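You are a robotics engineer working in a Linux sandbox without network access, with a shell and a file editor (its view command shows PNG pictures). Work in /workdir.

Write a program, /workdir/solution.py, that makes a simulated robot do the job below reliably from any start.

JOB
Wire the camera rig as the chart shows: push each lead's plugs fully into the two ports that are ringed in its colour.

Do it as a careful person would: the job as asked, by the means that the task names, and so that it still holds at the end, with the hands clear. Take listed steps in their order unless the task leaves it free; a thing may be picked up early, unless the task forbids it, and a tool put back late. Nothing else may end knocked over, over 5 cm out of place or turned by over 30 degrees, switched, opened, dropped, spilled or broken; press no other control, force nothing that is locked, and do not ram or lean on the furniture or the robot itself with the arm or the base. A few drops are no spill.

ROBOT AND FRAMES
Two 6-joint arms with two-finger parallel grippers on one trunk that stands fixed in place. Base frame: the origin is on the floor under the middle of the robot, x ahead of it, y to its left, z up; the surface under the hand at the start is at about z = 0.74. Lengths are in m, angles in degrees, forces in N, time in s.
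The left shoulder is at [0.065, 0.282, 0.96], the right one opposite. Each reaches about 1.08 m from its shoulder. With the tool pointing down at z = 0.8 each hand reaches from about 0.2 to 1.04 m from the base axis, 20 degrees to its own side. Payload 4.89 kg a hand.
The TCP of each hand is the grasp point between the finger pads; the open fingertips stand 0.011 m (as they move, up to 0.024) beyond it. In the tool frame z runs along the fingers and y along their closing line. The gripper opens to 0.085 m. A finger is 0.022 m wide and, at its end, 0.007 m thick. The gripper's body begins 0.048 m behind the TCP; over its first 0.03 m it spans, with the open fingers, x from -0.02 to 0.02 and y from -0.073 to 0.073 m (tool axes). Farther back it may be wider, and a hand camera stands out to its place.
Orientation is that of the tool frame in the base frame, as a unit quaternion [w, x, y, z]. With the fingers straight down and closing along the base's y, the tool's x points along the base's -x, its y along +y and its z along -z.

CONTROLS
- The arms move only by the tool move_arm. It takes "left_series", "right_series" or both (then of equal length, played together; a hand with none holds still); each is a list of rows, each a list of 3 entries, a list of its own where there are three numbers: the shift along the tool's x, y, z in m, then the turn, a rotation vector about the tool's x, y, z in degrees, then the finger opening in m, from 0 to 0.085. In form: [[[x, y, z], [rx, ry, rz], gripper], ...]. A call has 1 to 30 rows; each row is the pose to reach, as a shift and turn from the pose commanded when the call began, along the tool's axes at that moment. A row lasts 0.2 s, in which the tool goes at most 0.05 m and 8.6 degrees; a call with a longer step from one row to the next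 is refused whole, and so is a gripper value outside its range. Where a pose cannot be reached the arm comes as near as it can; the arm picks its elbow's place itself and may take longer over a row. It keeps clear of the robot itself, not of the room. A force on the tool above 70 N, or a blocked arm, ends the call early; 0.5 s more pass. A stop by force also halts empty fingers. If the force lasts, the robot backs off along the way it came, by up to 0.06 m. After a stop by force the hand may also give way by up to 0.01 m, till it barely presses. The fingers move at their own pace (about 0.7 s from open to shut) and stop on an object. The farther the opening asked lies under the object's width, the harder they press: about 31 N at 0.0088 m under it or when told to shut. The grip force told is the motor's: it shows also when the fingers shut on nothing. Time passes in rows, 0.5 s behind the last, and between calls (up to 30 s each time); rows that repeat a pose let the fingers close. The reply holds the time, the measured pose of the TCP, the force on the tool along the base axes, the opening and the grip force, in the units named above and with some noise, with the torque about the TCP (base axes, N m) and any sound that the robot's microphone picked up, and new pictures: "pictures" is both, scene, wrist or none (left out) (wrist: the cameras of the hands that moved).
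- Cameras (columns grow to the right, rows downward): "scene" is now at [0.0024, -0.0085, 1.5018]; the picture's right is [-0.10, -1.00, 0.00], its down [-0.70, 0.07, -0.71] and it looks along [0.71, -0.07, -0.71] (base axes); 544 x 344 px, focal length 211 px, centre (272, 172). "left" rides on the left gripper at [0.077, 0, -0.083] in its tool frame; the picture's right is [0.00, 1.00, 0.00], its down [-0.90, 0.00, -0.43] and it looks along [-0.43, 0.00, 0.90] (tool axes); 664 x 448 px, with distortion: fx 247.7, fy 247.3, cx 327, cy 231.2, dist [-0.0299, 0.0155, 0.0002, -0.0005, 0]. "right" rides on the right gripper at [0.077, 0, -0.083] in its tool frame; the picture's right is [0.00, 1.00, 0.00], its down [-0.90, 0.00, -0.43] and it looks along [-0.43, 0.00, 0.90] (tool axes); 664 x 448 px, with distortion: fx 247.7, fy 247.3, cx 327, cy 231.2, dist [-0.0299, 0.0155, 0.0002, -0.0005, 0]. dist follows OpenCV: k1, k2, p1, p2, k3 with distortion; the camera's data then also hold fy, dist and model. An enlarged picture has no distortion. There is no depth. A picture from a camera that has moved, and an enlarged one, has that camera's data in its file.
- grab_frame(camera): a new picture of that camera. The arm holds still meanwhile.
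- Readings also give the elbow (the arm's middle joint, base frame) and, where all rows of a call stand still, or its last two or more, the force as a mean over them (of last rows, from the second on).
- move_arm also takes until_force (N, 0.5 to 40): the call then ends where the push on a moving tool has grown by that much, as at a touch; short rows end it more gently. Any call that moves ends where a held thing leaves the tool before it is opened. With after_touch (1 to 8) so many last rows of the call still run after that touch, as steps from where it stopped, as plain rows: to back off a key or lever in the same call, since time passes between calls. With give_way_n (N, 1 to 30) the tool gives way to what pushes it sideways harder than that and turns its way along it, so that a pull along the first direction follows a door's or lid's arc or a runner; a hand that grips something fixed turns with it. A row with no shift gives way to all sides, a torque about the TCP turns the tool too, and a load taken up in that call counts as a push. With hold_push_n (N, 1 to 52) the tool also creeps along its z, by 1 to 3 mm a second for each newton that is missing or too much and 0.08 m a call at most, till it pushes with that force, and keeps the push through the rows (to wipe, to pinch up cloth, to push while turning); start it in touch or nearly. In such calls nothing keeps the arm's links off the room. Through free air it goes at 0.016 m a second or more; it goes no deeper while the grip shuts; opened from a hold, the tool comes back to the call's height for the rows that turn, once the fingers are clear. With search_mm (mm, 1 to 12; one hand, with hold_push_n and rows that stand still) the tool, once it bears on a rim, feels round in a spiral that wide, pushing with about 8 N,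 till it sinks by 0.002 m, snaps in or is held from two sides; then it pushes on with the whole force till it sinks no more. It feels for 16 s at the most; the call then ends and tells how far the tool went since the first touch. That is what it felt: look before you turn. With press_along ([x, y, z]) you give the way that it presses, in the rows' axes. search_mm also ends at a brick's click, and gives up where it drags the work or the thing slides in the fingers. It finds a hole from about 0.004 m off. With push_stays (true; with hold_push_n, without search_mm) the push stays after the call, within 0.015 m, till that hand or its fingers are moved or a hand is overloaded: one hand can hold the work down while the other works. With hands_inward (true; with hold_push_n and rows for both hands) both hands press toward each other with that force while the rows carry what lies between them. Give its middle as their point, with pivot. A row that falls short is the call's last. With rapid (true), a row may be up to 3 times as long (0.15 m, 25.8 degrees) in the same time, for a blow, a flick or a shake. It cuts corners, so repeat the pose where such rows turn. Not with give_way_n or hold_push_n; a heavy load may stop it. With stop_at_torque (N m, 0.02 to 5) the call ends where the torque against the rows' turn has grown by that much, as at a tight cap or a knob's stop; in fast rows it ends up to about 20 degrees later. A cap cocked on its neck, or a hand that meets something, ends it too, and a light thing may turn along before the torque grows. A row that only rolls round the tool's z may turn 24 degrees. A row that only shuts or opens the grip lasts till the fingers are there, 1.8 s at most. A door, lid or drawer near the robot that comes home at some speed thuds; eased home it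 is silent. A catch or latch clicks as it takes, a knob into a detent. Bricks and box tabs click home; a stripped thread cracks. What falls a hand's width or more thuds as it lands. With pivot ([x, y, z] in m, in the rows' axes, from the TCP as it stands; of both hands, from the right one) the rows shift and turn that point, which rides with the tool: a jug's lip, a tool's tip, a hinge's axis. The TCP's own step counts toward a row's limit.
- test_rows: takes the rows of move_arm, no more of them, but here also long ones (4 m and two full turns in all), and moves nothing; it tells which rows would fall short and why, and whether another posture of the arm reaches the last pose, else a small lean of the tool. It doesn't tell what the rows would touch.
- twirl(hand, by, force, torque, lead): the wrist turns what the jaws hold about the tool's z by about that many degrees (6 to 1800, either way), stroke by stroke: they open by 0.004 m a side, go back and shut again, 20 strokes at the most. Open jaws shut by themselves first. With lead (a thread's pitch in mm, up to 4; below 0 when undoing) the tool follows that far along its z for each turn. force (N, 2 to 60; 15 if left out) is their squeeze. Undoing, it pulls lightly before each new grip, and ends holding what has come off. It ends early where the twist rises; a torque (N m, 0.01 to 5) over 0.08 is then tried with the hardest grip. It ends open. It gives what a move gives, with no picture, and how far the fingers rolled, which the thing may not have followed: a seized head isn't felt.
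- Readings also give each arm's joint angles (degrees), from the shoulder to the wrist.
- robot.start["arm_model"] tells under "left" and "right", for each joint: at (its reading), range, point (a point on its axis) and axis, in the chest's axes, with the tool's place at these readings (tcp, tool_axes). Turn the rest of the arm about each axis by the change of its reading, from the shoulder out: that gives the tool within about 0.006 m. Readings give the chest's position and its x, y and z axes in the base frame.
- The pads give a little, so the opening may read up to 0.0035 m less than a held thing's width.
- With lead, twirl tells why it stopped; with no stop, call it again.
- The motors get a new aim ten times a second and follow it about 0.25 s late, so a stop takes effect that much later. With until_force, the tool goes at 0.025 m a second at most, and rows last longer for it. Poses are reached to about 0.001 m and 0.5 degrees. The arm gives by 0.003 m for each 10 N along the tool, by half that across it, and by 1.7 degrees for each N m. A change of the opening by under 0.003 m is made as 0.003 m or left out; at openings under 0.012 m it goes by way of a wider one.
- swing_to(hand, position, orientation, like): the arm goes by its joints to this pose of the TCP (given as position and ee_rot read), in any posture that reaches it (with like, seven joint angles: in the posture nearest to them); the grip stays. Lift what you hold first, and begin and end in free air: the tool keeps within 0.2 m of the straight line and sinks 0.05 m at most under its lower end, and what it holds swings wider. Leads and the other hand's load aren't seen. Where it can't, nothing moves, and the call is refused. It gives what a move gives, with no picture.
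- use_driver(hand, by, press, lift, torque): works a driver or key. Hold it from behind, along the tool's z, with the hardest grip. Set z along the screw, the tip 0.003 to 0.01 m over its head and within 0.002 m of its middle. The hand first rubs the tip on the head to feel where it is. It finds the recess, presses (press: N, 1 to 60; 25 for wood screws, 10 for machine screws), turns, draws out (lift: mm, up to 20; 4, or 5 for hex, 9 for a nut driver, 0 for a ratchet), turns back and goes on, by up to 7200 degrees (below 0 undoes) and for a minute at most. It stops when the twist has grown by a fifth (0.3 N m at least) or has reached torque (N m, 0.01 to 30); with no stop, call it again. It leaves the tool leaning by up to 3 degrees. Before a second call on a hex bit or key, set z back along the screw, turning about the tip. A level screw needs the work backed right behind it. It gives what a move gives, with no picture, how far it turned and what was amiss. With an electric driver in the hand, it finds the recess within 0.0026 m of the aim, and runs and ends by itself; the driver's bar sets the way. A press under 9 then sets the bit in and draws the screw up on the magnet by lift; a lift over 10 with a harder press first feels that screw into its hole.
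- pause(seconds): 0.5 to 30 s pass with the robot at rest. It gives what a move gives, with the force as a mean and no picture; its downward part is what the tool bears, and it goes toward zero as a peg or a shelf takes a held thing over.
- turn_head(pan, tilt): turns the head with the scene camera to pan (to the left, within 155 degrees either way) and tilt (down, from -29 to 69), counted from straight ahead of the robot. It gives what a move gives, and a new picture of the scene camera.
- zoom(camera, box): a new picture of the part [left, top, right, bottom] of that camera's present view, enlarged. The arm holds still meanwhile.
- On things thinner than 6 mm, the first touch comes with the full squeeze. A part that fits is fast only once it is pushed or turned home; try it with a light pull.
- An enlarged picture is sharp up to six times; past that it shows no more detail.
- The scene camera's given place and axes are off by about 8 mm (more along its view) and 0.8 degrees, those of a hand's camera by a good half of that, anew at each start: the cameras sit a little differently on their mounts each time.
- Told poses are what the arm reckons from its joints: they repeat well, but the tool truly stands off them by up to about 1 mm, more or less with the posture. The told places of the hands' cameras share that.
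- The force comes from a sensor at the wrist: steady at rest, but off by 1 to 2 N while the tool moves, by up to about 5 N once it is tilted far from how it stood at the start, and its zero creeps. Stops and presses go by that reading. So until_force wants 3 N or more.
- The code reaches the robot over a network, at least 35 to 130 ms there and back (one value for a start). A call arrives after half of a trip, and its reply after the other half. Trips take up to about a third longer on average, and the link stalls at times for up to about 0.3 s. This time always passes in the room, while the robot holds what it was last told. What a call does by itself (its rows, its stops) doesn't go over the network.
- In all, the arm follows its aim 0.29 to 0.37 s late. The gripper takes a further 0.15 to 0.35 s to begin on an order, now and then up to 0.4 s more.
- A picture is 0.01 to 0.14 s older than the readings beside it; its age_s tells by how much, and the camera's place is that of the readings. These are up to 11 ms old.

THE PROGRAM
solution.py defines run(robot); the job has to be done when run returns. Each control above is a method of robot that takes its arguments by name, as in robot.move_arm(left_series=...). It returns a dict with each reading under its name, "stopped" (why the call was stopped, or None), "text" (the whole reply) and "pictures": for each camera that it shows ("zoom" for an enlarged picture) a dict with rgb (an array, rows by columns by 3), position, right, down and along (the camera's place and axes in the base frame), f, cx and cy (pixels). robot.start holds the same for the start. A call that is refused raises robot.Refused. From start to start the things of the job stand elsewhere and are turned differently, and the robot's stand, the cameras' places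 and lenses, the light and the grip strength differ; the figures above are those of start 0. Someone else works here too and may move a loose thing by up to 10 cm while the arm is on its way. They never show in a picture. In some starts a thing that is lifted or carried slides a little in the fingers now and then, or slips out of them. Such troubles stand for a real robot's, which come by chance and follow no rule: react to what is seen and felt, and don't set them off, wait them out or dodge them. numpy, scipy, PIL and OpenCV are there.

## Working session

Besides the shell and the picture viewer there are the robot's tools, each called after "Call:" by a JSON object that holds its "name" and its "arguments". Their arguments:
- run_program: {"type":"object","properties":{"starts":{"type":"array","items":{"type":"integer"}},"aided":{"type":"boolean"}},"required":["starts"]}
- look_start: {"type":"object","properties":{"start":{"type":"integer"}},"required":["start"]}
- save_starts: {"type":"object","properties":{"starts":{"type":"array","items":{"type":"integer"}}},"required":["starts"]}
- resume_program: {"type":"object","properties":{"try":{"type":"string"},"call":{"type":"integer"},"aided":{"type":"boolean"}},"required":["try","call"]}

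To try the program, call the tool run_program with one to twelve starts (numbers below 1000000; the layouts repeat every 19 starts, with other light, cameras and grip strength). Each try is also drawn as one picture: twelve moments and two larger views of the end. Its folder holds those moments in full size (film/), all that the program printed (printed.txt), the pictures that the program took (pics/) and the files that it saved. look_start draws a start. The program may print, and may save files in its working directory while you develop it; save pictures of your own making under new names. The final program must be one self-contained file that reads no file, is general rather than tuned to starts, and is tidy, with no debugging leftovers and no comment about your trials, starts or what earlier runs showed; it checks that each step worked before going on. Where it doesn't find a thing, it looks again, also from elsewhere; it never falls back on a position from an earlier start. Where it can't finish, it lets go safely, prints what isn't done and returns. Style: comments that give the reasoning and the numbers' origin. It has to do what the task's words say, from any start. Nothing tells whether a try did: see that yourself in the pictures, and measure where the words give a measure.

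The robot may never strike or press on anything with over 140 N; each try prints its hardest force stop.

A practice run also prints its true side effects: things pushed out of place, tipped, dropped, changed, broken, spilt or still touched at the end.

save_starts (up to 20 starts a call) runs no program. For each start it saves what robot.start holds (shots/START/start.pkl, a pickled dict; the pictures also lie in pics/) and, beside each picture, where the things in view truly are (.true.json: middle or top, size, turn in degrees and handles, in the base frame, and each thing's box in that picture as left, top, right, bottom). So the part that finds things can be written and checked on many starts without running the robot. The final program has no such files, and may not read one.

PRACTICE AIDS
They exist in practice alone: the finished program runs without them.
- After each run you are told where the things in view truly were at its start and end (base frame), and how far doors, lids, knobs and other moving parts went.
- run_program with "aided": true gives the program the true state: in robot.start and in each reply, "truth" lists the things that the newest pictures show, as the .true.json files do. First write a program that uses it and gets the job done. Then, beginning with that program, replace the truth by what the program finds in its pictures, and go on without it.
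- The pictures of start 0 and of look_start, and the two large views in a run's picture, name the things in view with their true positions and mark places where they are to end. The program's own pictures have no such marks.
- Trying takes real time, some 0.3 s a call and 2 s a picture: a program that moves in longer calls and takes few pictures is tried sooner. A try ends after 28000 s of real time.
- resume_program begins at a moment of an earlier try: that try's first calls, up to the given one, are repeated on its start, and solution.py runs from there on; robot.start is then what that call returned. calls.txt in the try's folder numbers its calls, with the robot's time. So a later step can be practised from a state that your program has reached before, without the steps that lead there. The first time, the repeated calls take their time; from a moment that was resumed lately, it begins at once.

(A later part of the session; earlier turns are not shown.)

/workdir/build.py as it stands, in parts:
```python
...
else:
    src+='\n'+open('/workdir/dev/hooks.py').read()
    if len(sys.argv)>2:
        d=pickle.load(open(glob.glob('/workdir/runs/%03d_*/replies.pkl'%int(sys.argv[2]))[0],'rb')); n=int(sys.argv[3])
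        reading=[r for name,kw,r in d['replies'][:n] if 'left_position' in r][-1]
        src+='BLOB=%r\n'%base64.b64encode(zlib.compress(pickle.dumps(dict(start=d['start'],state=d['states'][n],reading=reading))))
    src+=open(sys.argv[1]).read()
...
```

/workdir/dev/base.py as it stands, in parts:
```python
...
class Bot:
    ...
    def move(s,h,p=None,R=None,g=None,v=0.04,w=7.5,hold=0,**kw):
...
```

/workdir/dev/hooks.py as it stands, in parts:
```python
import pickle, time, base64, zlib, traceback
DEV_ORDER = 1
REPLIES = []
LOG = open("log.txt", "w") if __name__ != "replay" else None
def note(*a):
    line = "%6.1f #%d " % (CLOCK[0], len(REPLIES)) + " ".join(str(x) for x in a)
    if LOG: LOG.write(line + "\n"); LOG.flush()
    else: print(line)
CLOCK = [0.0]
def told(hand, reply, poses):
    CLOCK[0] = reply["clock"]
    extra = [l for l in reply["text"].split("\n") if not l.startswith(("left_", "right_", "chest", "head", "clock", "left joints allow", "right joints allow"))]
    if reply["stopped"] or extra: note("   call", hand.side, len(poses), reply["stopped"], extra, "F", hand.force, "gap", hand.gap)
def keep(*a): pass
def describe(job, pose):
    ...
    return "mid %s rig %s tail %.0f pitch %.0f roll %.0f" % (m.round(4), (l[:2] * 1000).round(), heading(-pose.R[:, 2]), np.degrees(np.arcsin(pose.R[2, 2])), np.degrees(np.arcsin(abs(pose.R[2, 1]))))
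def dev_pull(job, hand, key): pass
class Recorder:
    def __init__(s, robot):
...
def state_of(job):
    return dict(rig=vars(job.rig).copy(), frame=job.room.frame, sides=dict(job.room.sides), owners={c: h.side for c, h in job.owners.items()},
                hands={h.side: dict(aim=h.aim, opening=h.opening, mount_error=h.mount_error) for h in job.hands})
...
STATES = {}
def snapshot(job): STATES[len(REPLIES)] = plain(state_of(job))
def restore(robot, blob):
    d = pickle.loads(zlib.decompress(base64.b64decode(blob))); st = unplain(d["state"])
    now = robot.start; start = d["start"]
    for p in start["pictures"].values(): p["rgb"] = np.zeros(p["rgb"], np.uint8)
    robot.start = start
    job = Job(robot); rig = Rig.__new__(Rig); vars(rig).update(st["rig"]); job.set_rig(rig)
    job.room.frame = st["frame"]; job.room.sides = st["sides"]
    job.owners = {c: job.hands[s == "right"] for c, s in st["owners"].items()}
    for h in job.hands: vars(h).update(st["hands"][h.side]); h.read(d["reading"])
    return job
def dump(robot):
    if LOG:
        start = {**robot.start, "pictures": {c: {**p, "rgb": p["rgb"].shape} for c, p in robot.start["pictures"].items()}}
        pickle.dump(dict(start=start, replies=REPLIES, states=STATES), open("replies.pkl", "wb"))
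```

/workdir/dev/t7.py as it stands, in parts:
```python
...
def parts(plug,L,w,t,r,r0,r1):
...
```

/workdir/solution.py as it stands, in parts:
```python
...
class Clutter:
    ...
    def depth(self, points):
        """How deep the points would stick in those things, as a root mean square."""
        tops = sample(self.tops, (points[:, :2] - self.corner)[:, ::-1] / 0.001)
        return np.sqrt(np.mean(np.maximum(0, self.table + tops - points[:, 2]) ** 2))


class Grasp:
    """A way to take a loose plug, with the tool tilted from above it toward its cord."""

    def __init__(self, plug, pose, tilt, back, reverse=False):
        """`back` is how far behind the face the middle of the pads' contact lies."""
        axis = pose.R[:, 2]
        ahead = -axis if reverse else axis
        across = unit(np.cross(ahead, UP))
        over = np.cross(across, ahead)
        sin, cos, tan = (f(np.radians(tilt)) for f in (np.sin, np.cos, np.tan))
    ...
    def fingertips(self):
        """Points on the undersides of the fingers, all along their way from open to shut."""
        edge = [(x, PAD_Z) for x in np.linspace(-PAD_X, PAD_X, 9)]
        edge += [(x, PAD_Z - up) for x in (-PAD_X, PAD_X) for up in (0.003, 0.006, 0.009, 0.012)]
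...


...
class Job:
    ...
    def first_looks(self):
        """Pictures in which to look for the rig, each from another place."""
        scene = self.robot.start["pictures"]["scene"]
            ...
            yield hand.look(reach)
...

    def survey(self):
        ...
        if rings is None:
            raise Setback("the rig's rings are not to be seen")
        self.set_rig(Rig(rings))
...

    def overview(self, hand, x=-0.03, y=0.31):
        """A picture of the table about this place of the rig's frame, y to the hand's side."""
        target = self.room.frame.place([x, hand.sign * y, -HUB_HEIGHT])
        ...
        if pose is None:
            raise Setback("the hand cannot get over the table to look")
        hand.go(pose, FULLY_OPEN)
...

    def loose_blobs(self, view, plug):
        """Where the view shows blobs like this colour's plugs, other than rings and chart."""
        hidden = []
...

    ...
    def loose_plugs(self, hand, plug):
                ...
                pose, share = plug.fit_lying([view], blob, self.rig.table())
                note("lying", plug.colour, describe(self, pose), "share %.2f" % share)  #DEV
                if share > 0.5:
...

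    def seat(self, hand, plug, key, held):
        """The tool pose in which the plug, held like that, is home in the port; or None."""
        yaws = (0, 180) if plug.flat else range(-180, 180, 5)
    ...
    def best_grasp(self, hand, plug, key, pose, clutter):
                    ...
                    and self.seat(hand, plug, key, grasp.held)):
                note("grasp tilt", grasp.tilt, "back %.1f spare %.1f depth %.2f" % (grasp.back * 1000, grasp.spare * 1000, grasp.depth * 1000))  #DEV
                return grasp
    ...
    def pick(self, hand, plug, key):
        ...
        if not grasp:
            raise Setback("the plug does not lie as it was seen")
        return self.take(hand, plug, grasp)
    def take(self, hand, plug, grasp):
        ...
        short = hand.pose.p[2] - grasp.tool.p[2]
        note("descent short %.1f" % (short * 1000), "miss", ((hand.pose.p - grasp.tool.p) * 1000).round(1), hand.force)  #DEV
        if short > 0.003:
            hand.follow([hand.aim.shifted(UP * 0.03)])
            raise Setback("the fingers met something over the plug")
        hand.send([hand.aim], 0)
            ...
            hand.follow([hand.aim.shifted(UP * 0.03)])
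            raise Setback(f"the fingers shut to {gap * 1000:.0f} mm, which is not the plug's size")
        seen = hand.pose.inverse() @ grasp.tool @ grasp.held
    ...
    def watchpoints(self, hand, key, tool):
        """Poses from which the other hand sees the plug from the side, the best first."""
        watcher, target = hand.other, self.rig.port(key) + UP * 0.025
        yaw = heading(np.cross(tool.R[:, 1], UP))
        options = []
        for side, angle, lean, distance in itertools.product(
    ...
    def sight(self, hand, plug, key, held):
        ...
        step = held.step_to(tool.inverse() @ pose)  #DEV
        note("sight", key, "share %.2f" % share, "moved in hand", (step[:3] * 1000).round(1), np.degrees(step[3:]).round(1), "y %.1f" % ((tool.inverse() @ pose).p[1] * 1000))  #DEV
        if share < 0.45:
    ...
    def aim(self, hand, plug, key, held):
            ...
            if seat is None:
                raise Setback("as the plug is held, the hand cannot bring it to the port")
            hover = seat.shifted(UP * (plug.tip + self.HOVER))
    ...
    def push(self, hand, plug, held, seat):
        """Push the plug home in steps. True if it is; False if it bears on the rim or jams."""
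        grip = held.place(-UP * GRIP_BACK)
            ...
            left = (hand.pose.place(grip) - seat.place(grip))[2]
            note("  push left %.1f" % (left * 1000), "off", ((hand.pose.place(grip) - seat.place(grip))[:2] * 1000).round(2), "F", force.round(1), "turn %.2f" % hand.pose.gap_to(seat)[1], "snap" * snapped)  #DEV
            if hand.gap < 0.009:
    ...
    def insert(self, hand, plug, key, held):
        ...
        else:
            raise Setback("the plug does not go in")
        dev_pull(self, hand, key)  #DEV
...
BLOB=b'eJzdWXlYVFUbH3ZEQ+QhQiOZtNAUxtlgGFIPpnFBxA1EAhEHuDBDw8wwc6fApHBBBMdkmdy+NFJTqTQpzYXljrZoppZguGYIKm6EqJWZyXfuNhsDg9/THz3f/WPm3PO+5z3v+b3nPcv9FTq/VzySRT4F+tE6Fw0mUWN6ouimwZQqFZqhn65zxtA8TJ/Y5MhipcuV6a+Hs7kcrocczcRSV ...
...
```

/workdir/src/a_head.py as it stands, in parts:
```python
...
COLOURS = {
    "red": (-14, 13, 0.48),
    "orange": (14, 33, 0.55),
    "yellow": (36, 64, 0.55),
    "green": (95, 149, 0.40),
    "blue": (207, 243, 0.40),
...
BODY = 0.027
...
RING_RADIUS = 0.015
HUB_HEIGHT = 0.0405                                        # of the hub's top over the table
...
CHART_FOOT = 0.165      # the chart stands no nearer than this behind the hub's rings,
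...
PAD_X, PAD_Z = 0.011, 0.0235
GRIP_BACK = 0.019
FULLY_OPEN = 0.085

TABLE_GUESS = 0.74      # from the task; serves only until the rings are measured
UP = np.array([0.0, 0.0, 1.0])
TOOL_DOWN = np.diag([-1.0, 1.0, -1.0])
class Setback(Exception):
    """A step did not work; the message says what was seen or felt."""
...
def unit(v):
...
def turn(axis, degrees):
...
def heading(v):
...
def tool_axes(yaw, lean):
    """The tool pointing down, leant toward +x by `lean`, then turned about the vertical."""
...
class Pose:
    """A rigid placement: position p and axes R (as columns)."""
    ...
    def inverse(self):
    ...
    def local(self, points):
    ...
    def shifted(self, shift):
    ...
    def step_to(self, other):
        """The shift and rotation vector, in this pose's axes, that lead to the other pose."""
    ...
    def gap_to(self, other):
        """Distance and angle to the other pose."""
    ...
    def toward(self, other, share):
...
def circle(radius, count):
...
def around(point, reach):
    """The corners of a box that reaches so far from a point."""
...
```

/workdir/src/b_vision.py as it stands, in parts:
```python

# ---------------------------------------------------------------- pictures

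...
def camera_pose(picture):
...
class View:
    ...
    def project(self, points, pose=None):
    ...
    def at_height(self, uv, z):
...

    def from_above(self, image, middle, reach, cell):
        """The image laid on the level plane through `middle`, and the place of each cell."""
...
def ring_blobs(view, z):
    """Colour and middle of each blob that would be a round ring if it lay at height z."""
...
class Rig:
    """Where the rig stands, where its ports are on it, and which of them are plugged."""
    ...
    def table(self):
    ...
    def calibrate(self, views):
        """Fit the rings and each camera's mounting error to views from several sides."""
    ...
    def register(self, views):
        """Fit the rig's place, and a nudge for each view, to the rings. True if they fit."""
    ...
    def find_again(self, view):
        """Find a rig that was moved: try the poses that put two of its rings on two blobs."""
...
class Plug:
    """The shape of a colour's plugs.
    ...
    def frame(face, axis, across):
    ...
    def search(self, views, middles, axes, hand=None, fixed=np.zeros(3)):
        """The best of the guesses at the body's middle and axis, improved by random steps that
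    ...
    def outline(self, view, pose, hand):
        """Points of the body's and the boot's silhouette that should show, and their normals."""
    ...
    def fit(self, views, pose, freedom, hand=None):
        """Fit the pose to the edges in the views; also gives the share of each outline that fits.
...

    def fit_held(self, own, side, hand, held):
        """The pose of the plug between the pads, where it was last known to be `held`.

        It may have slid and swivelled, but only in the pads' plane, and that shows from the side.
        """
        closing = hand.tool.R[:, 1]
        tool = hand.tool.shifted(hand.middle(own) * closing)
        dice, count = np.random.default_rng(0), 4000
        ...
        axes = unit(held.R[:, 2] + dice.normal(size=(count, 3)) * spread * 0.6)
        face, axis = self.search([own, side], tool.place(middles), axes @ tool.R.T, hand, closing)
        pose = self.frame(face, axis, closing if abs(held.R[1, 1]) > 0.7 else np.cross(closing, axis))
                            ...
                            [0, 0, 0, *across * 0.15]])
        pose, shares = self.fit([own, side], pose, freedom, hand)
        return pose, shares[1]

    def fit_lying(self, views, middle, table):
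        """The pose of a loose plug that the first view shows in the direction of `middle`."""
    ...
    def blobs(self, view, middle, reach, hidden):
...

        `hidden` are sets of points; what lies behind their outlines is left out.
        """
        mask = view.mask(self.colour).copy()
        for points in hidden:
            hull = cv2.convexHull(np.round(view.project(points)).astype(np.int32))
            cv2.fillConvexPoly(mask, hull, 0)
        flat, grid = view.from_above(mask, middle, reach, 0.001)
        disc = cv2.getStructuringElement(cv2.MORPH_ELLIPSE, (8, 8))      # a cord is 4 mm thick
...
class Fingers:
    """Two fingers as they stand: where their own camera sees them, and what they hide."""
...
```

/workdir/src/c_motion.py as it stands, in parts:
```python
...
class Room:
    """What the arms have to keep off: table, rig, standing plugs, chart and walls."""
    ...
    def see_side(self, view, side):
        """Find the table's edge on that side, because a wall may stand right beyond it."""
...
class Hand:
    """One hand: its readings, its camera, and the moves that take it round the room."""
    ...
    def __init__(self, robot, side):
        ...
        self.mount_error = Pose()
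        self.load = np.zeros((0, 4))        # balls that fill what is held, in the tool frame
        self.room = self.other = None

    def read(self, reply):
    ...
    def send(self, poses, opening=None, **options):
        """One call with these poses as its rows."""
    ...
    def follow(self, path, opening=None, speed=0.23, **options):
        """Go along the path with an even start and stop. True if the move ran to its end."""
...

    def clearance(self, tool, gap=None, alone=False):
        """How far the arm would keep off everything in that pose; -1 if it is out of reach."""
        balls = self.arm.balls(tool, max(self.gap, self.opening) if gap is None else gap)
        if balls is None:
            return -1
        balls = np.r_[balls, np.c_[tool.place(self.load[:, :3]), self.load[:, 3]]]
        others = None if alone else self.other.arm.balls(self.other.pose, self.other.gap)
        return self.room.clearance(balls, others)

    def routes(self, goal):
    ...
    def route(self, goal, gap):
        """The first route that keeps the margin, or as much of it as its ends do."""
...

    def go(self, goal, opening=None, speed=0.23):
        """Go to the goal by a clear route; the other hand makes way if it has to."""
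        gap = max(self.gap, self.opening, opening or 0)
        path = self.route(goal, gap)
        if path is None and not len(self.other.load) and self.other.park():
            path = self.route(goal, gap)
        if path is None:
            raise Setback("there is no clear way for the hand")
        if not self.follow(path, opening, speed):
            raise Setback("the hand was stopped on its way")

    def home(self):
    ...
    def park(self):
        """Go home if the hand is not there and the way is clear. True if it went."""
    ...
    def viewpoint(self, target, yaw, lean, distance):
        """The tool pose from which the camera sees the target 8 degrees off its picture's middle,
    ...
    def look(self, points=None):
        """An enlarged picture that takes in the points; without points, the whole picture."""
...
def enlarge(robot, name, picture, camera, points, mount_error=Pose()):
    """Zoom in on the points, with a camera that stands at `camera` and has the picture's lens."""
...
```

View /workdir/dev/m1.png

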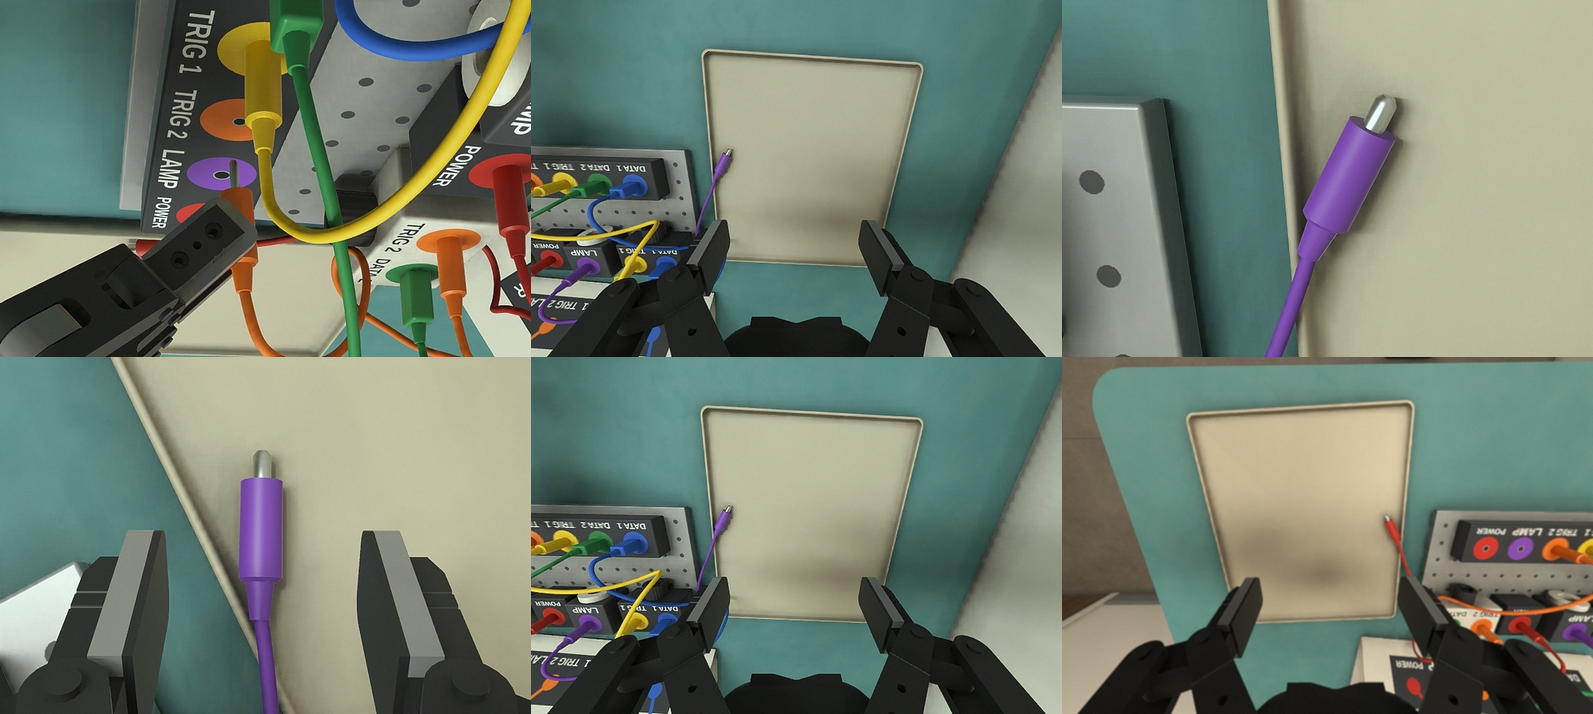

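```bash
cd /workdir && cp -r src /tmp/src_v1 && python3 - <<'EOF'
import re
b=open('src/b_vision.py').read()
# joint fit over several side views
b=b.replace('''    def fit_held(self, own, side, hand, held):
        """The pose of the plug between the pads, where it was last known to be `held`.

        It may have slid and swivelled, but only in the pads' plane, and that shows from the side.
        """
        closing = hand.tool.R[:, 1]
        tool = hand.tool.shifted(hand.middle(own) * closing)''','''    def fit_held(self, views, hand, held):
        """The pose of the plug between the pads, where it was last known to be `held`.

        The first view is the holding hand's own. The plug may have slid and swivelled, but only
        in the pads' plane, and that shows in the other views, which are from the side.
        """
        closing = hand.tool.R[:, 1]
        tool = hand.tool.shifted(hand.middle(views[0]) * closing)''')
b=b.replace("self.search([own, side], tool.place","self.search(views, tool.place")
b=b.replace('''        pose, shares = self.fit([own, side], pose, freedom, hand)
        return pose, shares[1]''','''        pose, shares = self.fit(views, pose, freedom, hand)
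        return pose, shares[1:].sum()''')
b=b.replace('''    def from_above(self, image, middle, reach, cell):''','''    def without(self, image, solids):
        """The image with zeros where it shows the solids, each given by its corners."""
        image = image.copy()
        for points in solids:
            if self.pose.local(points)[:, 2].min() > 0.02:
                hull = cv2.convexHull(np.round(self.project(points)).astype(np.int32))
                cv2.fillConvexPoly(image, hull, 0)
        return image

    def from_above(self, image, middle, reach, cell):''')
b=b.replace('''        `hidden` are sets of points; what lies behind their outlines is left out.
        """
        mask = view.mask(self.colour).copy()
        for points in hidden:
            hull = cv2.convexHull(np.round(view.project(points)).astype(np.int32))
            cv2.fillConvexPoly(mask, hull, 0)
        flat, grid = view.from_above(mask, middle, reach, 0.001)''','''        What lies behind the `hidden` solids is left out.
        """
        flat, grid = view.from_above(view.without(view.mask(self.colour), hidden), middle, reach, 0.001)''')
open('src/b_vision.py','w').write(b)

c=open('src/c_motion.py').read()
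c=c.replace('''        self.load = np.zeros((0, 4))        # balls that fill what is held, in the tool frame
        self.room = self.other = None
''','''        self.plug = self.held = None        # what it holds, and that plug's pose in the tool frame
        self.room = self.other = None
''')
c=c.replace('''    def clearance(self, tool, gap=None, alone=False):
        """How far the arm would keep off everything in that pose; -1 if it is out of reach."""
        balls = self.arm.balls(tool, max(self.gap, self.opening) if gap is None else gap)
        if balls is None:
            return -1
        balls = np.r_[balls, np.c_[tool.place(self.load[:, :3]), self.load[:, 3]]]
        others = None if alone else self.other.arm.balls(self.other.pose, self.other.gap)
        return self.room.clearance(balls, others)
''','''    def room_for(self, tool, gap):
        """How far the bare arm would keep off the room in that pose; -1 if it is out of reach."""
        balls = self.arm.balls(tool, gap)
        return -1 if balls is None else self.room.clearance(balls)

    def clearance(self, tool, gap):
        """The same with what the hand holds, and off the other arm too."""
        balls = self.arm.balls(tool, gap)
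        if balls is None:
            return -1
        if self.plug:
            along = np.outer([self.plug.tip - 0.003, -0.006, -0.014, -0.022, -0.033], UP)
            load = np.c_[(tool @ self.held).place(along), [0.004, 0.008, 0.008, 0.008, 0.004]]
            balls = np.r_[balls, load]
        return self.room.clearance(balls, self.other.arm.balls(self.other.pose, self.other.gap))
''')
c=c.replace('''    def go(self, goal, opening=None, speed=0.23):
        """Go to the goal by a clear route; the other hand makes way if it has to."""
        gap = max(self.gap, self.opening, opening or 0)
        path = self.route(goal, gap)
        if path is None and not len(self.other.load) and self.other.park():
            path = self.route(goal, gap)
        if path is None:
            raise Setback("there is no clear way for the hand")
        if not self.follow(path, opening, speed):
            raise Setback("the hand was stopped on its way")
''','''    def move(self, path, opening=None):
        """Follow the path, and check that the hand got there and still has its plug.

        With a plug it goes slowly, so that the cord does not fling the lead's other plug.
        """
        arrived = self.follow(path, opening, 0.09 if self.plug else 0.23)
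        self.check_grip()
        if not arrived:
            raise Setback("the hand was stopped on its way")

    def check_grip(self):
        if self.plug and self.gap < self.plug.thickness - 0.003:
            self.plug = None
            raise Setback("the plug slipped from the fingers")

    def go(self, goal, opening=None):
        """Go to the goal by a clear route; the other hand makes way if it has to."""
        gap = max(self.gap, self.opening, opening or 0)
        path = self.route(goal, gap)
        if path is None and not self.other.plug and self.other.park():
            path = self.route(goal, gap)
        if path is None:
            raise Setback("there is no clear way for the hand")
        self.move(path, opening)

    def lower(self, goal):
        """Go down to the goal, or to a touch; gives how far above the goal the hand stands.

        What the arm now stands off its aim sideways is taken out on the way.
        """
        miss = (self.pose.p - self.aim.p) * [1, 1, 0]
        self.follow([goal.shifted(-miss)], speed=0.05, until_force=4)
        return self.pose.p[2] - goal.p[2]

    def let_go(self, opening, away):
        """Open the fingers where they are, then move away by that shift."""
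        self.send([self.aim], opening)
        self.plug = None
        self.follow([self.aim.shifted(away)])
''')
open('src/c_motion.py','w').write(c)
EOF
cat > src/d_job.py <<'EOF'


# ---------------------------------------------------------------- taking a plug

class Clutter:
    """How high things stand round a plug that lies at `pose`, as far as one picture tells."""

    def __init__(self, view, plug, pose, table, reach):
        def laid(mask, z):
            return view.from_above(mask, np.r_[pose.p[:2], z], reach, 0.001)[0] > 0.5

        def disc(size):
            return cv2.getStructuringElement(cv2.MORPH_ELLIPSE, (size, size))

        def wider_than(cells, size):
            return cv2.morphologyEx(cells.astype(np.uint8), cv2.MORPH_OPEN, disc(size))

        # Other leads are taken to lie as high as this plug: a cord reaches 2 mm over its axis and
        # a plug 8. The plug itself, swollen by 1.5 mm for the blur, is no obstacle.
        level = pose.place(-UP * BODY / 2)[2]
        coloured = np.max([view.mask(colour) for colour in COLOURS], 0)
        own = [(pose.place(part)[:, None] + around(0, 0.0015)).reshape(-1, 3) for part in plug.parts]
        leads = laid(view.without(coloured, own), level)
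        # A tray's rim is as beige as its floor, but it is the 4 mm that border on the mat.
        rim = table + RIM_HEIGHT
        mat = wider_than(laid(view.mask("mat"), rim), 3)
        tray = wider_than(~laid(coloured, rim) & (mat == 0), 3)
        rims = cv2.morphologyEx(tray & cv2.dilate(mat, disc(9)), cv2.MORPH_CLOSE, disc(9))
        dark = wider_than(laid((view.hsv[..., 2] > 0.15).astype(np.float32), rim) == 0, 5)
        self.tops = np.max([wider_than(leads, 2) * (level + 0.002), wider_than(leads, 8) * (level + 0.008),
                            (rims | dark) * rim], 0).astype(np.float32)
        self.corner = pose.p[:2] - reach

    def depth(self, points):
        """How deep the points would stick in those things, as a root mean square."""
        cells = np.clip(np.round((points[:, :2] - self.corner) / 0.001), 0, len(self.tops) - 1)
        return np.sqrt(np.mean(np.maximum(0, self.tops[tuple(cells.astype(int).T)] - points[:, 2]) ** 2))


class Grasp:
    """A way to take a loose plug, with the tool tilted from above it toward its cord."""

    FREE = 0.0003       # the depth in clutter that a graze of the fingers' very edge comes to

    def __init__(self, plug, pose, tilt, back, flipped=False):
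        """`back` is how far behind the face the middle of the pads' contact lies. The camera is
        on the side of the tip; a flipped grasp has the tool turned half round."""
        axis = pose.R[:, 2]
        ahead = -axis if flipped else axis
        across = unit(np.cross(ahead, UP))
        over = np.cross(across, ahead)
        sin, cos, tan = (f(np.radians(tilt)) for f in (np.sin, np.cos, np.tan))
        axes = np.c_[cos * ahead + sin * over, across, sin * ahead - cos * over]
        body = pose.place(plug.parts[0]) - pose.p
        self.width = np.ptp(body @ across)
        # The pads' lowest corner goes to 1.5 mm over what the plug lies on.
        depth = min(np.max(body @ over), 0.007) - 0.0015
        side, tan = (1 if tilt >= 0 else -1), max(abs(tan), 1e-6)
        contact = -depth * tan, min(depth / tan, 2 * PAD_X / cos - depth * tan)
        corner = pose.p - back * axis - side * np.mean(contact) * ahead - depth * over
        self.tool = Pose(corner - axes @ [-side * PAD_X, 0, PAD_Z], axes)
        self.opening = self.width + 0.007
        self.held = self.tool.inverse() @ pose
        self.tilt, self.back = tilt, back

    def fingertips(self):
        """Points on the undersides of the fingers, all along their way from open to shut."""
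        edge = [(x, PAD_Z) for x in np.linspace(-PAD_X, PAD_X, 9)]
        edge += [(x, PAD_Z - up) for x in (-PAD_X, PAD_X) for up in (0.003, 0.006, 0.009, 0.012)]
        sides = np.arange(self.width / 2 + 0.001, self.opening / 2 + 0.008, 0.0015)
        return self.tool.place([(x, y, z) for x, z in edge for y in (*sides, *-sides)])


def spare(held):
    """How far the pads stay off the port's face when a plug that is held like that is home."""
    return -held.local([[PAD_X, 0, PAD_Z], [-PAD_X, 0, PAD_Z]])[:, 2].max()


# ---------------------------------------------------------------- the job

class Job:
    HOVER = 0.018       # of the tip over the port while it is aimed: its ring still shows whole

    def __init__(self, robot):
        self.robot = robot
        self.hands = left, right = Hand(robot, "left"), Hand(robot, "right")
        left.other, right.other = right, left
        self.plugs = {colour: Plug(colour) for colour in COLOURS}
        self.rig = self.room = None
        self.lay_by = None                  # where the plug in hand can be put down again

    def set_rig(self, rig):
        self.rig, self.room = rig, Room(rig)
        for hand in self.hands:
            hand.room = self.room

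    # ------------------------------------------------------------ survey

    def first_looks(self):
        """Pictures in which to look for the rig, each from another place."""
        scene = self.robot.start["pictures"]["scene"]
        reach = [(x, y, TABLE_GUESS) for x in (0.5, 1.0) for y in (-0.35, 0.4)]
        yield enlarge(self.robot, "scene", scene, camera_pose(scene), reach)
        for hand in self.hands:             # back and up from the start, which is free air
            hand.follow([Pose([0.45, hand.sign * 0.2, 1.12], tool_axes(0, 20))], FULLY_OPEN)
            yield hand.look(reach)
        yield enlarge(self.robot, "scene", scene, camera_pose(scene), reach)

    def survey(self):
        """Find the rig, measure its ports and both hand cameras' mounts, and find the walls."""
        looks = (ring_blobs(view, TABLE_GUESS + HUB_HEIGHT + 0.005) for view in self.first_looks())
        rings = next(filter(None, map(ring_rows, looks)), None)
        if rings is None:
            raise Setback("the rig's rings are not to be seen")
        self.set_rig(Rig(rings))
        middle, views = self.rig.rings().mean(0), []
        # Turns about two axes show where a camera sits on its hand; near and far views show the
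        # scale. These four (inward yaw, lean, distance, sideways) settle it to about 0.5 mm.
        for hand in self.hands:
            for yaw, lean, distance, aside in ((-30, 12, 0.2, 0.1), (0, 55, 0.21, -0.03),
                                               (70, 35, 0.23, 0), (0, 25, 0.42, 0)):
                target = middle + [0, hand.sign * aside, 0]
                poses = (hand.viewpoint(target, -hand.sign * yaw, lean + more, distance)
                         for more in (0, 10, 20))
                pose = next((p for p in poses if hand.room_for(p, FULLY_OPEN) > 0.04), None)
                if pose:
                    hand.go(pose, FULLY_OPEN)
                    views.append(hand.look(np.concatenate([around(r, 0.035) for r in self.rig.rings()])))
            hand.park()
        mounts = self.rig.calibrate(views)
        self.set_rig(self.rig)
        note("rig", self.rig.pose.p.round(4), heading(self.rig.pose.R[:, 0]).round(2))  #DEV
        for hand in self.hands:
            hand.mount_error = mounts[hand.side]
            self.room.see_side(self.overview(hand), hand.side)

    def overview(self, hand, x=-0.03, y=0.31):
        """A picture of the table about this place of the rig's frame, y to the hand's side."""
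        target = self.room.frame.place([x, hand.sign * y, -HUB_HEIGHT])
        poses = (hand.viewpoint(target, 0, lean, 0.27) for lean in (-5, 5, 15, 25))
        pose = next((pose for pose in poses if hand.room_for(pose, FULLY_OPEN) > 0.02), None)
        if pose is None:
            raise Setback("the hand cannot get over the table to look")
        hand.go(pose, FULLY_OPEN)
        return hand.look()

    def find_rig(self, hand):
        """Look for the rig anew, from far enough to take in 10 cm round where it stood."""
        for yaw, lean in ((0, 25), (40, 35), (-20, 15)):
            hand.go(hand.viewpoint(self.rig.rings().mean(0), -hand.sign * yaw, lean, 0.33), FULLY_OPEN)
            view = hand.look(around(self.rig.rings().mean(0), np.array([0.18, 0.26, 0])))
            if self.rig.register([view]) or self.rig.find_again(view):
                return
        raise Setback("the rig's rings are not to be seen")

    # ------------------------------------------------------------ finding a loose plug

    def loose_blobs(self, view, plug):
        """Where the view shows blobs like this colour's plugs, other than rings and chart."""
        hidden = []
        for key in ((plug.colour, "hub"), (plug.colour, "device")):
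            ring = self.rig.port(key) + circle(RING_RADIUS + 0.002, 12)
            standing = self.rig.port(key) + around(UP * 0.02, np.array([0.01, 0.01, 0.02]))
            hidden += [ring, standing] if key in self.rig.plugged else [ring]
        blobs = plug.blobs(view, view.at_height(view.centre, self.rig.table() + 0.01), 0.33, hidden)
        return [blob for blob in blobs if self.room.frame.local(blob)[0] < CHART_FOOT + 0.02]

    def loose_plug(self, plug):
        """A hand that sees a loose plug of the colour, its wide and close pictures, and the pose.

        The search begins on the side of the lead's device, and then goes over the whole table.
        """
        first = self.hands[int(self.rig.ports[plug.colour, "device"][1] < 0)]
        for hand, x, y in ((first, -0.03, 0.31), (first, -0.03, 0.06), (first.other, -0.03, 0.25),
                           (first, 0.08, 0.12), (first.other, 0.08, 0.08), (first, 0.1, 0.36),
                           (first, -0.15, 0.2)):
            wide = self.overview(hand, x, y)
            # Of a lead's two plugs the inner one goes first: the outer one is then dragged less
            # near to the tray's inner rim.
            for blob in sorted(self.loose_blobs(wide, plug)[:3], key=lambda blob: hand.sign * blob[1]):
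                view = hand.look(around(blob, np.array([0.045, 0.045, 0.003])))
                pose, share = plug.fit_lying([view], blob, self.rig.table())
                note("lying", plug.colour, hand.side, describe(self, pose), "share %.2f" % share)  #DEV
                if share > 0.5:
                    return hand, wide, view, pose
        raise Setback("no loose plug of the colour is to be seen")

    # ------------------------------------------------------------ choosing a grasp

    def seat(self, hand, plug, key, held):
        """The tool pose in which the plug, held like that, is home in the port; or None."""
        if spare(held) < 0.0003:
            return None
        yaws = (0, 180) if plug.flat else range(-180, 180, 5)
        tools = [Pose(self.rig.port(key), self.rig.pose.R @ turn(UP, yaw) @ TOOL_DOWN) @ held.inverse()
                 for yaw in yaws]
        # The hand comes from the front if it can, else from its own side.
        front = self.rig.pose.R @ turn(UP, -hand.sign)[:, 1]
        return next((tool for tool in sorted(tools, key=lambda tool: -tool.R[:, 1] @ front)[:25]
                     if all(hand.room_for(tool.shifted(UP * up), plug.width) > 0.003
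                            for up in (0.008, plug.tip + self.HOVER))), None)

    @staticmethod
    def reaches(hand, grasp):
        return min(hand.room_for(grasp.tool.shifted(UP * up), grasp.opening) for up in (0.004, 0.02)) > 0.004

    def ready_grasp(self, hand, plug, key, pose, clutter, depth=Grasp.FREE):
        """The best free grasp that leaves the plug ready for its port; or None."""
        grasps = [Grasp(plug, pose, tilt, back) for tilt in (50, 45, 55, 40, 35, 60, 30)
                  for back in np.arange(0.013, 0.0235, 0.001)]
        rated = [(clutter.depth(g.fingertips()), g) for g in grasps if spare(g.held) > 0.002]
        rated.sort(key=lambda r: r[0] / 0.0001 + abs(r[1].tilt - 50) / 10 + abs(spare(r[1].held) - 0.004) / 0.003)
        unfit = set()                       # tilts with which the hand cannot get to the port
        for met, grasp in rated:
            if met <= depth and grasp.tilt not in unfit and self.reaches(hand, grasp):
                if self.seat(hand, plug, key, grasp.held):
                    note("ready grasp tilt", grasp.tilt, "back %.1f spare %.1f depth %.2f" % (grasp.back * 1000, spare(grasp.held) * 1000, met * 1000))  #DEV
                    return grasp
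                unfit.add(grasp.tilt)
        return None

    def any_grasp(self, hand, plug, pose, clutter, depth=Grasp.FREE):
        """The best free grasp that merely lifts the plug; or None."""
        grasps = [Grasp(plug, pose, tilt, back, flipped) for tilt in (0, 20, -20, 40, -40)
                  for back in np.arange(0.004, 0.025, 0.002) for flipped in (False, True)]
        rated = [(clutter.depth(grasp.fingertips()), grasp) for grasp in grasps]
        rated.sort(key=lambda r: r[0] / 0.0001 + abs(r[1].tilt) / 40 + abs(r[1].back - BODY / 2) / 0.006
                   + r[1].tool.R[0, 0])
        grasp = next((grasp for met, grasp in rated if met <= depth and self.reaches(hand, grasp)), None)
        note("any grasp", grasp and (grasp.tilt, round(grasp.back * 1000), round(clutter.depth(grasp.fingertips()) * 1000, 2)), "least depth %.2f" % (min(r[0] for r in rated) * 1000))  #DEV
        return grasp

    # ------------------------------------------------------------ picking up and putting down

    def pick(self, plug, key):
        """Get a plug of the colour into a hand, held ready for the port; gives that hand."""
        for turns_left in (3, 2, 1, 0):
            hand, wide, view, pose = self.loose_plug(plug)
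            clutter = Clutter(view, plug, pose, self.rig.table(), 0.05)
            grasp = (self.ready_grasp(hand, plug, key, pose, clutter)
                     or self.any_grasp(hand, plug, pose, clutter, np.inf))
            if grasp is None:
                raise Setback("the plug lies where the hand cannot take it")
            pose = self.look_closer(hand, plug, view, pose, grasp)
            clutter = Clutter(view, plug, pose, self.rig.table(), 0.05)
            grasp = self.ready_grasp(hand, plug, key, pose, clutter, Grasp.FREE if turns_left else np.inf)
            if grasp:
                self.take(hand, plug, grasp)
                self.lay_by = pose
                return hand
            # It lies out of reach, turned the wrong way or against something: move it first.
            grasp = self.any_grasp(hand, plug, pose, clutter, Grasp.FREE if turns_left % 2 else np.inf)
            if grasp:
                self.lay_by = self.free_spot(hand, plug, key, wide, pose, grasp.held)
                self.take(hand, plug, grasp)
                self.put_down(hand)
            else:
                self.rake(hand, plug, pose, clutter)
        raise Setback("the plug does not come to lie so that it can be taken")

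    def look_closer(self, hand, plug, view, pose, grasp):
        """A second look, from close by, gives the height and shows if the plug is still there."""
        poses = (grasp.tool.shifted(up * UP - back * grasp.tool.R[:, 2])
                 for back, up in ((0.06, 0), (0.04, 0.015), (0.02, 0.03), (0, 0.04)))
        hand.go(next((p for p in poses if hand.room_for(p, grasp.opening + 0.02) > 0.008),
                     grasp.tool.shifted(UP * 0.02)), grasp.opening + 0.02)
        middle = pose.place(-UP * BODY / 2)
        near = hand.look(around(middle, np.array([0.035, 0.035, 0.003])))
        pose, share = plug.fit_lying([view, near], middle, self.rig.table())
        note("lying2", plug.colour, describe(self, pose), "share %.2f" % share)  #DEV
        if share < 0.45:
            raise Setback("the plug does not lie as it was seen")
        return pose

    def take(self, hand, plug, grasp):
        hand.go(grasp.tool.shifted(UP * 0.016), grasp.opening)
        short = hand.lower(grasp.tool)
        note("descent short %.1f" % (short * 1000), "miss", ((hand.pose.p - grasp.tool.p) * 1000).round(1), hand.force)  #DEV
        if short > 0.003:
            hand.follow([hand.aim.shifted(UP * 0.03)])
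            raise Setback("the fingers met something over the plug")
        hand.send([hand.aim], 0)
        # The gap tells which sides are gripped, and whether a cord is caught too.
        gap = hand.gap
        flat = abs(gap - plug.width) < 0.0012
        if not flat and abs(gap - plug.thickness) > 0.0012:
            hand.let_go(grasp.opening, UP * 0.03)
            raise Setback(f"the fingers shut to {gap * 1000:.0f} mm, which is not the plug's size")
        seen = hand.pose.inverse() @ grasp.tool @ grasp.held
        axis, closing = unit(seen.R[:, 2] * [1, 0, 1]), np.eye(3)[1]
        hand.plug = plug
        hand.held = plug.frame(seen.p * [1, 0, 1], axis, closing if flat else np.cross(closing, axis))
        hand.move([hand.aim.shifted(UP * 0.02)])

    def laying(self, hand, held, spot):
        """The tool pose that lays a plug, held like that, at the spot; or None.

        It lies level if the hand has room for that, and else is set down tip first.
        """
        level = unit(spot.R[:, 2] * [1, 1, 0])
        own = Plug.frame(held.place(-UP * BODY / 2), held.R[:, 2], np.eye(3)[1])
        for pitch, side in itertools.product((0, 20, 40, 60), (1, -1)):
            across = np.cross(level, UP)
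            axis = turn(across, -pitch) @ level
            middle = spot.place(-UP * BODY / 2) - axis[2] * 0.025 * UP
            tool = Plug.frame(middle, axis, side * across) @ own.inverse()
            if tool.R[2, 2] < -0.3 and min(hand.room_for(tool.shifted(UP * up), 0.025) for up in (0.005, 0.03)) > 0.003:
                return tool
        return None

    def free_spot(self, hand, plug, key, wide, pose, held):
        """The nearest place where the plug would lie free, and could be taken ready for its port."""
        clutter = Clutter(wide, plug, pose, self.rig.table(), 0.3)
        middle = pose.place(-UP * BODY / 2)
        ends = [self.rig.port(end) for end in self.rig.plugged if end[0] == plug.colour]
        patch = np.array([(0, y, z) for y in np.arange(-0.024, 0.025, 0.002) for z in np.arange(-0.035, 0.02, 0.002)])
        spots = []
        # The part of the table in front of and beside the rig, from the trays' front to their back.
        for x, y in itertools.product(np.arange(-0.14, 0.07, 0.02), np.arange(-0.4, 0.41, 0.02)):
            place = self.room.frame.place([x, y, 0.01 - HUB_HEIGHT])
            # The cord turns a plug that points elsewhere, and drags one over 0.27 m from its end.
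            if self.room.clearance(np.array([[*place + UP * 0.02, 0]])) < 0.029 or any(
                    not 0.15 < np.linalg.norm(end - place) < 0.27 for end in ends):
                continue
            natural = 0.7 * heading(ends[0] - place) if ends else 0
            for aside in (0, -20, 20):
                axis = -turn(UP, natural + aside)[:, 0]
                cost = np.linalg.norm(place - middle) + abs(aside) * 0.001
                spots.append((cost, plug.frame(place + axis * BODY / 2, axis, np.cross(UP, axis))))
        for _, spot in sorted(spots, key=lambda spot: spot[0]):
            # It may come to lie 15 mm off, so it has to be within reach that much farther out too.
            farther = Grasp(plug, spot.shifted([0.015, 0, 0]), 40, GRIP_BACK)
            if (clutter.depth(spot.place(patch) - UP * 0.005) < Grasp.FREE / 2 and self.reaches(hand, farther)
                    and self.laying(hand, held, spot)):
                note("spot", describe(self, spot))  #DEV
                return spot
        raise Setback("there is no free place to lay the plug")

    def put_down(self, hand):
        tool = self.laying(hand, hand.held, self.lay_by)
        if tool is None:
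            raise Setback("the hand has no room to put the plug down")
        hand.go(tool.shifted(UP * 0.02))
        short = hand.lower(tool.shifted(-UP * 0.004))
        note("put down short %.1f" % (short * 1000))  #DEV
        hand.let_go(hand.gap + 0.008, UP * 0.03)

    def rake(self, hand, plug, pose, clutter):
        """Push a plug off the rim that it lies against, with shut fingers that pass over the rim."""
        grasps = [Grasp(plug, pose, 0, BODY / 2, flipped) for flipped in (False, True)]
        grasp = min(grasps, key=lambda grasp: grasp.tool.R[0, 0])
        middle, across = pose.place(-UP * BODY / 2), grasp.tool.R[:, 1]
        beside = np.array([(out, along) for out in np.arange(0.007, 0.018, 0.001) for along in (-0.01, 0, 0.01)])
        way = min((across, -across), key=lambda way: clutter.depth(
            middle + beside @ [way, pose.R[:, 2]] - UP * 0.005))
        # Shut, the fingers are 14 mm thick; they start 2 mm off the plug, and touch the rim first.
        start = grasp.tool.shifted(-way * (grasp.width / 2 + 0.009))
        start.p[2] = self.rig.table() + RIM_HEIGHT + PAD_Z
        hand.go(start.shifted(UP * 0.015), 0)
        short = hand.lower(start.shifted(-UP * 0.001))
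        hand.follow([hand.aim.shifted(UP * 0.001)])
        hand.follow([hand.aim.shifted(way * 0.027)], speed=0.05, until_force=6)
        note("rake short %.1f" % (short * 1000), "way", way.round(2), hand.force)  #DEV
        hand.follow([hand.aim.shifted(UP * 0.03)])

    # ------------------------------------------------------------ aiming

    def watchpoints(self, hand, key, tool):
        """Poses from which the other hand sees the plug from the side, the best first.

        They lie at least 12 degrees apart, so that what hides the plug from one may not from the next.
        """
        watcher, target = hand.other, self.rig.port(key) + UP * 0.025
        yaw = heading(np.cross(tool.R[:, 1], UP))
        options = []
        for side, angle, lean, distance in itertools.product(
                (1, -1), (80, 65, 95, 50), (45, 30, 58), (0.25, 0.3, 0.21, 0.36)):
            azimuth = (yaw + side * angle + 180) % 360 - 180
            if -35 < -watcher.sign * azimuth < 115:
                cost = abs(angle - 78) / 15 + abs(45 - lean) / 12 + abs(distance - 0.25) / 0.06
                options.append((cost, watcher.viewpoint(target, azimuth, lean, distance)))
        holder, poses = hand.arm.balls(tool, 0.03), []
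        for _, pose in sorted(options, key=lambda option: option[0]):
            if len(poses) < 5 and all(pose.gap_to(other)[1] > 12 for other in poses):
                balls = watcher.arm.balls(pose, FULLY_OPEN)
                if balls is not None and self.room.clearance(balls, holder) > 0.02:
                    poses.append(pose)
        if not poses:
            raise Setback("the other hand finds no place to watch from")
        return poses

    def sight(self, hand, key, watchpoints):
        """Measure the rig's place and how the plug is held, with both hands' cameras.

        Cords may hide the plug, so side views are added till they show most of one outline.
        """
        port, plug = self.rig.port(key), hand.plug
        points = np.r_[around(port, np.array([0.06, 0.06, 0])),
                       around((hand.pose @ hand.held).p + UP * 0.015, 0.035)]
        sides = []
        for _ in range(3):
            if hand.other.aim.gap_to(watchpoints[0])[0] > 0.002:
                hand.other.go(watchpoints[0], FULLY_OPEN)
            hand.check_grip()
            sides.append(hand.other.look(points))
            views = [hand.look(points), *sides]
            if self.rig.register(views):
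                tool = views[0].told @ hand.mount.inverse()
                pose, share = plug.fit_held(views, Fingers(hand.side, tool, hand.gap), hand.held)
                step = hand.held.step_to(tool.inverse() @ pose)  #DEV
                note("sight", key, "share %.2f" % share, "moved in hand", (step[:3] * 1000).round(1), np.degrees(step[3:]).round(1), "y %.1f spare %.1f" % ((tool.inverse() @ pose).p[1] * 1000, spare(tool.inverse() @ pose) * 1000))  #DEV
                if share > 0.6 + 0.15 * len(sides):
                    hand.held = tool.inverse() @ pose
                    return
            watchpoints.append(watchpoints.pop(0))
        raise Setback("the plug and its ring could not be made out")

    def aim(self, hand, key, skip):
        """Bring the plug over its port, measure it there, and give the tool's pose for home."""
        hover = watchpoints = None
        for _ in range(5):
            seat = self.seat(hand, hand.plug, key, hand.held)
            if seat is None:
                raise Setback("as the plug is held, the hand cannot bring it to the port")
            wanted = seat.shifted(UP * (hand.plug.tip + self.HOVER))
            if hover and np.all(np.less(hover.gap_to(wanted), (0.006, 8))):
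                return seat
            hover = wanted
            hand.go(hover)
            if not watchpoints or hand.clearance(hover, 0.03) < 0.01:
                watchpoints = self.watchpoints(hand, key, hover)
                watchpoints = watchpoints[skip:] + watchpoints[:skip]
            self.sight(hand, key, watchpoints)
        raise Setback("the plug does not stay put in the fingers")

    # ------------------------------------------------------------ pushing home

    def push(self, hand, seat):
        """Push the plug home in steps. True if it is; False if it bears on the rim or jams."""
        plug, grip = hand.plug, hand.held.place(-UP * GRIP_BACK)

        def steer(drop, force):
            # The arm bends under the push, so the grip is steered back over the hole at each
            # step. What the hole itself pushes it aside (0.3 mm for each N) is not fought.
            off = hand.pose.place(grip) - seat.place(grip) - 0.0003 * force
            axes = seat.R @ hand.pose.R.T @ hand.aim.R
            goal = Pose(hand.aim.place(grip) - [off[0], off[1], drop] - axes @ grip, axes)
            return hand.send([hand.aim.toward(goal, 0.5), goal, goal])

        hand.move([seat.shifted(UP * (plug.tip + 0.004))])
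        steer(hand.pose.p[2] - seat.p[2] - plug.tip - 0.0015, np.zeros(3))
        rest, snapped = hand.force, False
        for _ in range(18):
            hand.check_grip()
            force = hand.force - rest
            left = (hand.pose.place(grip) - seat.place(grip))[2]
            note("  push left %.1f" % (left * 1000), "off", ((hand.pose.place(grip) - seat.place(grip))[:2] * 1000).round(2), "F", force.round(1), "turn %.2f" % hand.pose.gap_to(seat)[1], "snap" * snapped)  #DEV
            if left < 0.0015 and snapped:
                return True
            if force[2] > 34 or left < -0.002 or (force[2] > 6 and left > plug.tip - 0.0007):
                return snapped and left < 0.003
            snapped |= "snap" in steer(0.004, force)["text"]
        return False

    def insert(self, hand, key):
        for tries in range(4):
            home = self.push(hand, self.aim(hand, key, tries))
            hand.send([hand.aim.toward(hand.pose, 0.5), hand.pose, hand.pose])      # ease off
            if home:
                hand.let_go(hand.gap + 0.012, -0.05 * hand.aim.R[:, 2])
                self.rig.plugged.add(key)
                return
            hand.move([hand.aim.shifted(UP * (hand.plug.tip + 0.012))])
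        raise Setback("the plug does not go in")
EOF
cat > src/e_run.py <<'EOF'

    # ------------------------------------------------------------ the whole job

    def order(self):
        """The ports in the order in which they are wired.

        Devices go from the inside out on each side, so that no cord is dragged over a lead that
        is still to come. Along the hub the flat plugs' end goes first: they fit only two ways
        round, so the hand may have to come from the side, over ports that are still empty.
        """
        across = {key: port[1] for key, port in self.rig.ports.items()}
        devices = sorted((key for key in across if key[1] == "device"),
                         key=lambda key: (across[key] < 0, abs(across[key])))
        hub = [key for key in across if key[1] == "hub"]
        flat_end = np.sign(sum(across[key] for key in hub if self.plugs[key[0]].flat))
        return devices, sorted(hub, key=lambda key: -flat_end * across[key])

    def wire(self, key):
        """One try at one port."""
        try:
            self.insert(self.pick(self.plugs[key[0]], key), key)
            note("DONE", key); snapshot(self)  #DEV
        except Setback as setback:
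            print(f"{key[0]} plug for the {key[1]}: {setback}")
            note("SETBACK", key, setback)  #DEV
            self.free_hands()
            snapshot(self)  #DEV

    def free_hands(self):
        """Put down what a hand holds; if that fails, let it go where it is."""
        for hand in self.hands:
            try:
                if hand.plug:
                    self.put_down(hand)
            except Setback as setback:
                note("SETBACK in put_down", setback)  #DEV
                hand.let_go(hand.gap + 0.012, UP * 0.03)

    def work(self):
        if self.rig is None:  #DEV
            self.survey(); snapshot(self)  #DEV
        for row in self.order():
            for _ in range(2):
                for key in row:
                    for _ in range(2):
                        if key not in self.rig.plugged:
                            self.wire(key)
EOF
python3 - <<'EOF'
a=open('/workdir/src/a_head.py').read()
a=a.replace("TABLE_GUESS = 0.74 ","RIM_HEIGHT = 0.012      # of the trays' rims over the table, as measured; their floors lie at 0.004\nTABLE_GUESS = 0.74 ")
open('/workdir/src/a_head.py','w').write(a)
h=open('/workdir/dev/hooks.py').read()
h=h.replace("DEV_ORDER = 1\n","").replace("def dev_pull(job, hand, key): pass\n","")
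h=h.replace(" owners={c: h.side for c, h in job.owners.items()},","").replace('''    job.owners = {c: job.hands[s == "right"] for c, s in st["owners"].items()}\n''','')
h=h.replace('note("   call", hand.side, len(poses), reply["stopped"], extra,','note("   call", hand.side, len(poses), (reply["stopped"] or "")[:70], [e[:90] for e in extra if not e.startswith("stopped in")],')
h=h.replace('''    for h in job.hands: vars(h).update(st["hands"][h.side]); h.read(d["reading"])''','''    for h in job.hands: vars(h).update(st["hands"][h.side]); h.read(d["reading"])
    BASE[0] = d["call"]''')
h=h.replace('line = "%6.1f #%d " % (CLOCK[0], len(REPLIES))','line = "%6.1f #%d " % (CLOCK[0], BASE[0] + len(REPLIES))').replace("CLOCK = [0.0]","CLOCK = [0.0]; BASE = [0]")
h=h.replace("STATES[len(REPLIES)] =","STATES[BASE[0] + len(REPLIES)] =").replace("replies=REPLIES, states=STATES)","replies=REPLIES, states=STATES, base=BASE[0])")
h=h.replace("    robot.start = start\n","    robot.start = start\n")
open('/workdir/dev/hooks.py','w').write(h)
b=open('/workdir/build.py').read()
b=b.replace("d['replies'][:n]","d['replies'][:n-d.get('base',0)]").replace("reading=reading)","reading=reading,call=n)")
open('/workdir/build.py','w').write(b)
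EOF
cat > dev/m3.py <<'EOF'
def run(robot):
    robot=Recorder(robot)
    try:
        job=restore(robot,BLOB) if "BLOB" in globals() else Job(robot)
        job.work()
        note("MISSING",[k for k in job.rig.ports if k not in job.rig.plugged])
        for h in job.hands:
            for yaw,lean,y in ((0,50,0.06),(45,45,0.0)):
                t=job.rig.pose.place([0.06,h.sign*y,0.02]); h.go(h.viewpoint(t,-h.sign*yaw,lean,0.27),FULLY_OPEN)
                h.look(np.concatenate([around(r+UP*0.02,0.03) for r in job.rig.rings()]))
            h.park()
        snapshot(job)
    except Exception: note(traceback.format_exc())
    dump(robot)
EOF
python3 build.py dev/m3.py && python3 -m pyflakes solution.py 2>&1 | head; python3 - <<'EOF'
import pickle
d=pickle.load(open('/workdir/runs/010_start0/replies.pkl','rb')); print(sorted(d['states']))
EOF
tail -12 runs/010_start0/calls.txt; cat runs/010_start0/pics/323_zoom.json
```

```text
python3.13: No module named pyflakes
[22, 55, 80, 104, 116]
279 398.3 s move_arm
280 398.4 s zoom
281 398.6 s zoom
282 400.9 s move_arm
283 401.0 s zoom
284 402.4 s move_arm
285 404.0 s move_arm
286 405.3 s move_arm
287 407.4 s move_arm
288 407.5 s zoom
289 410.1 s move_arm
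290 410.2 s zoom
{"position": [0.6717, 0.2698, 1.0047], "right": [-0.0006, 1.0, -0.0019], "down": [0.9376, 0.0013, 0.3477], "along": [0.3477, -0.0016, -0.9376], "f": 1317.4, "cx": 830.7, "cy": 361.9, "age_s": 0.041}
```

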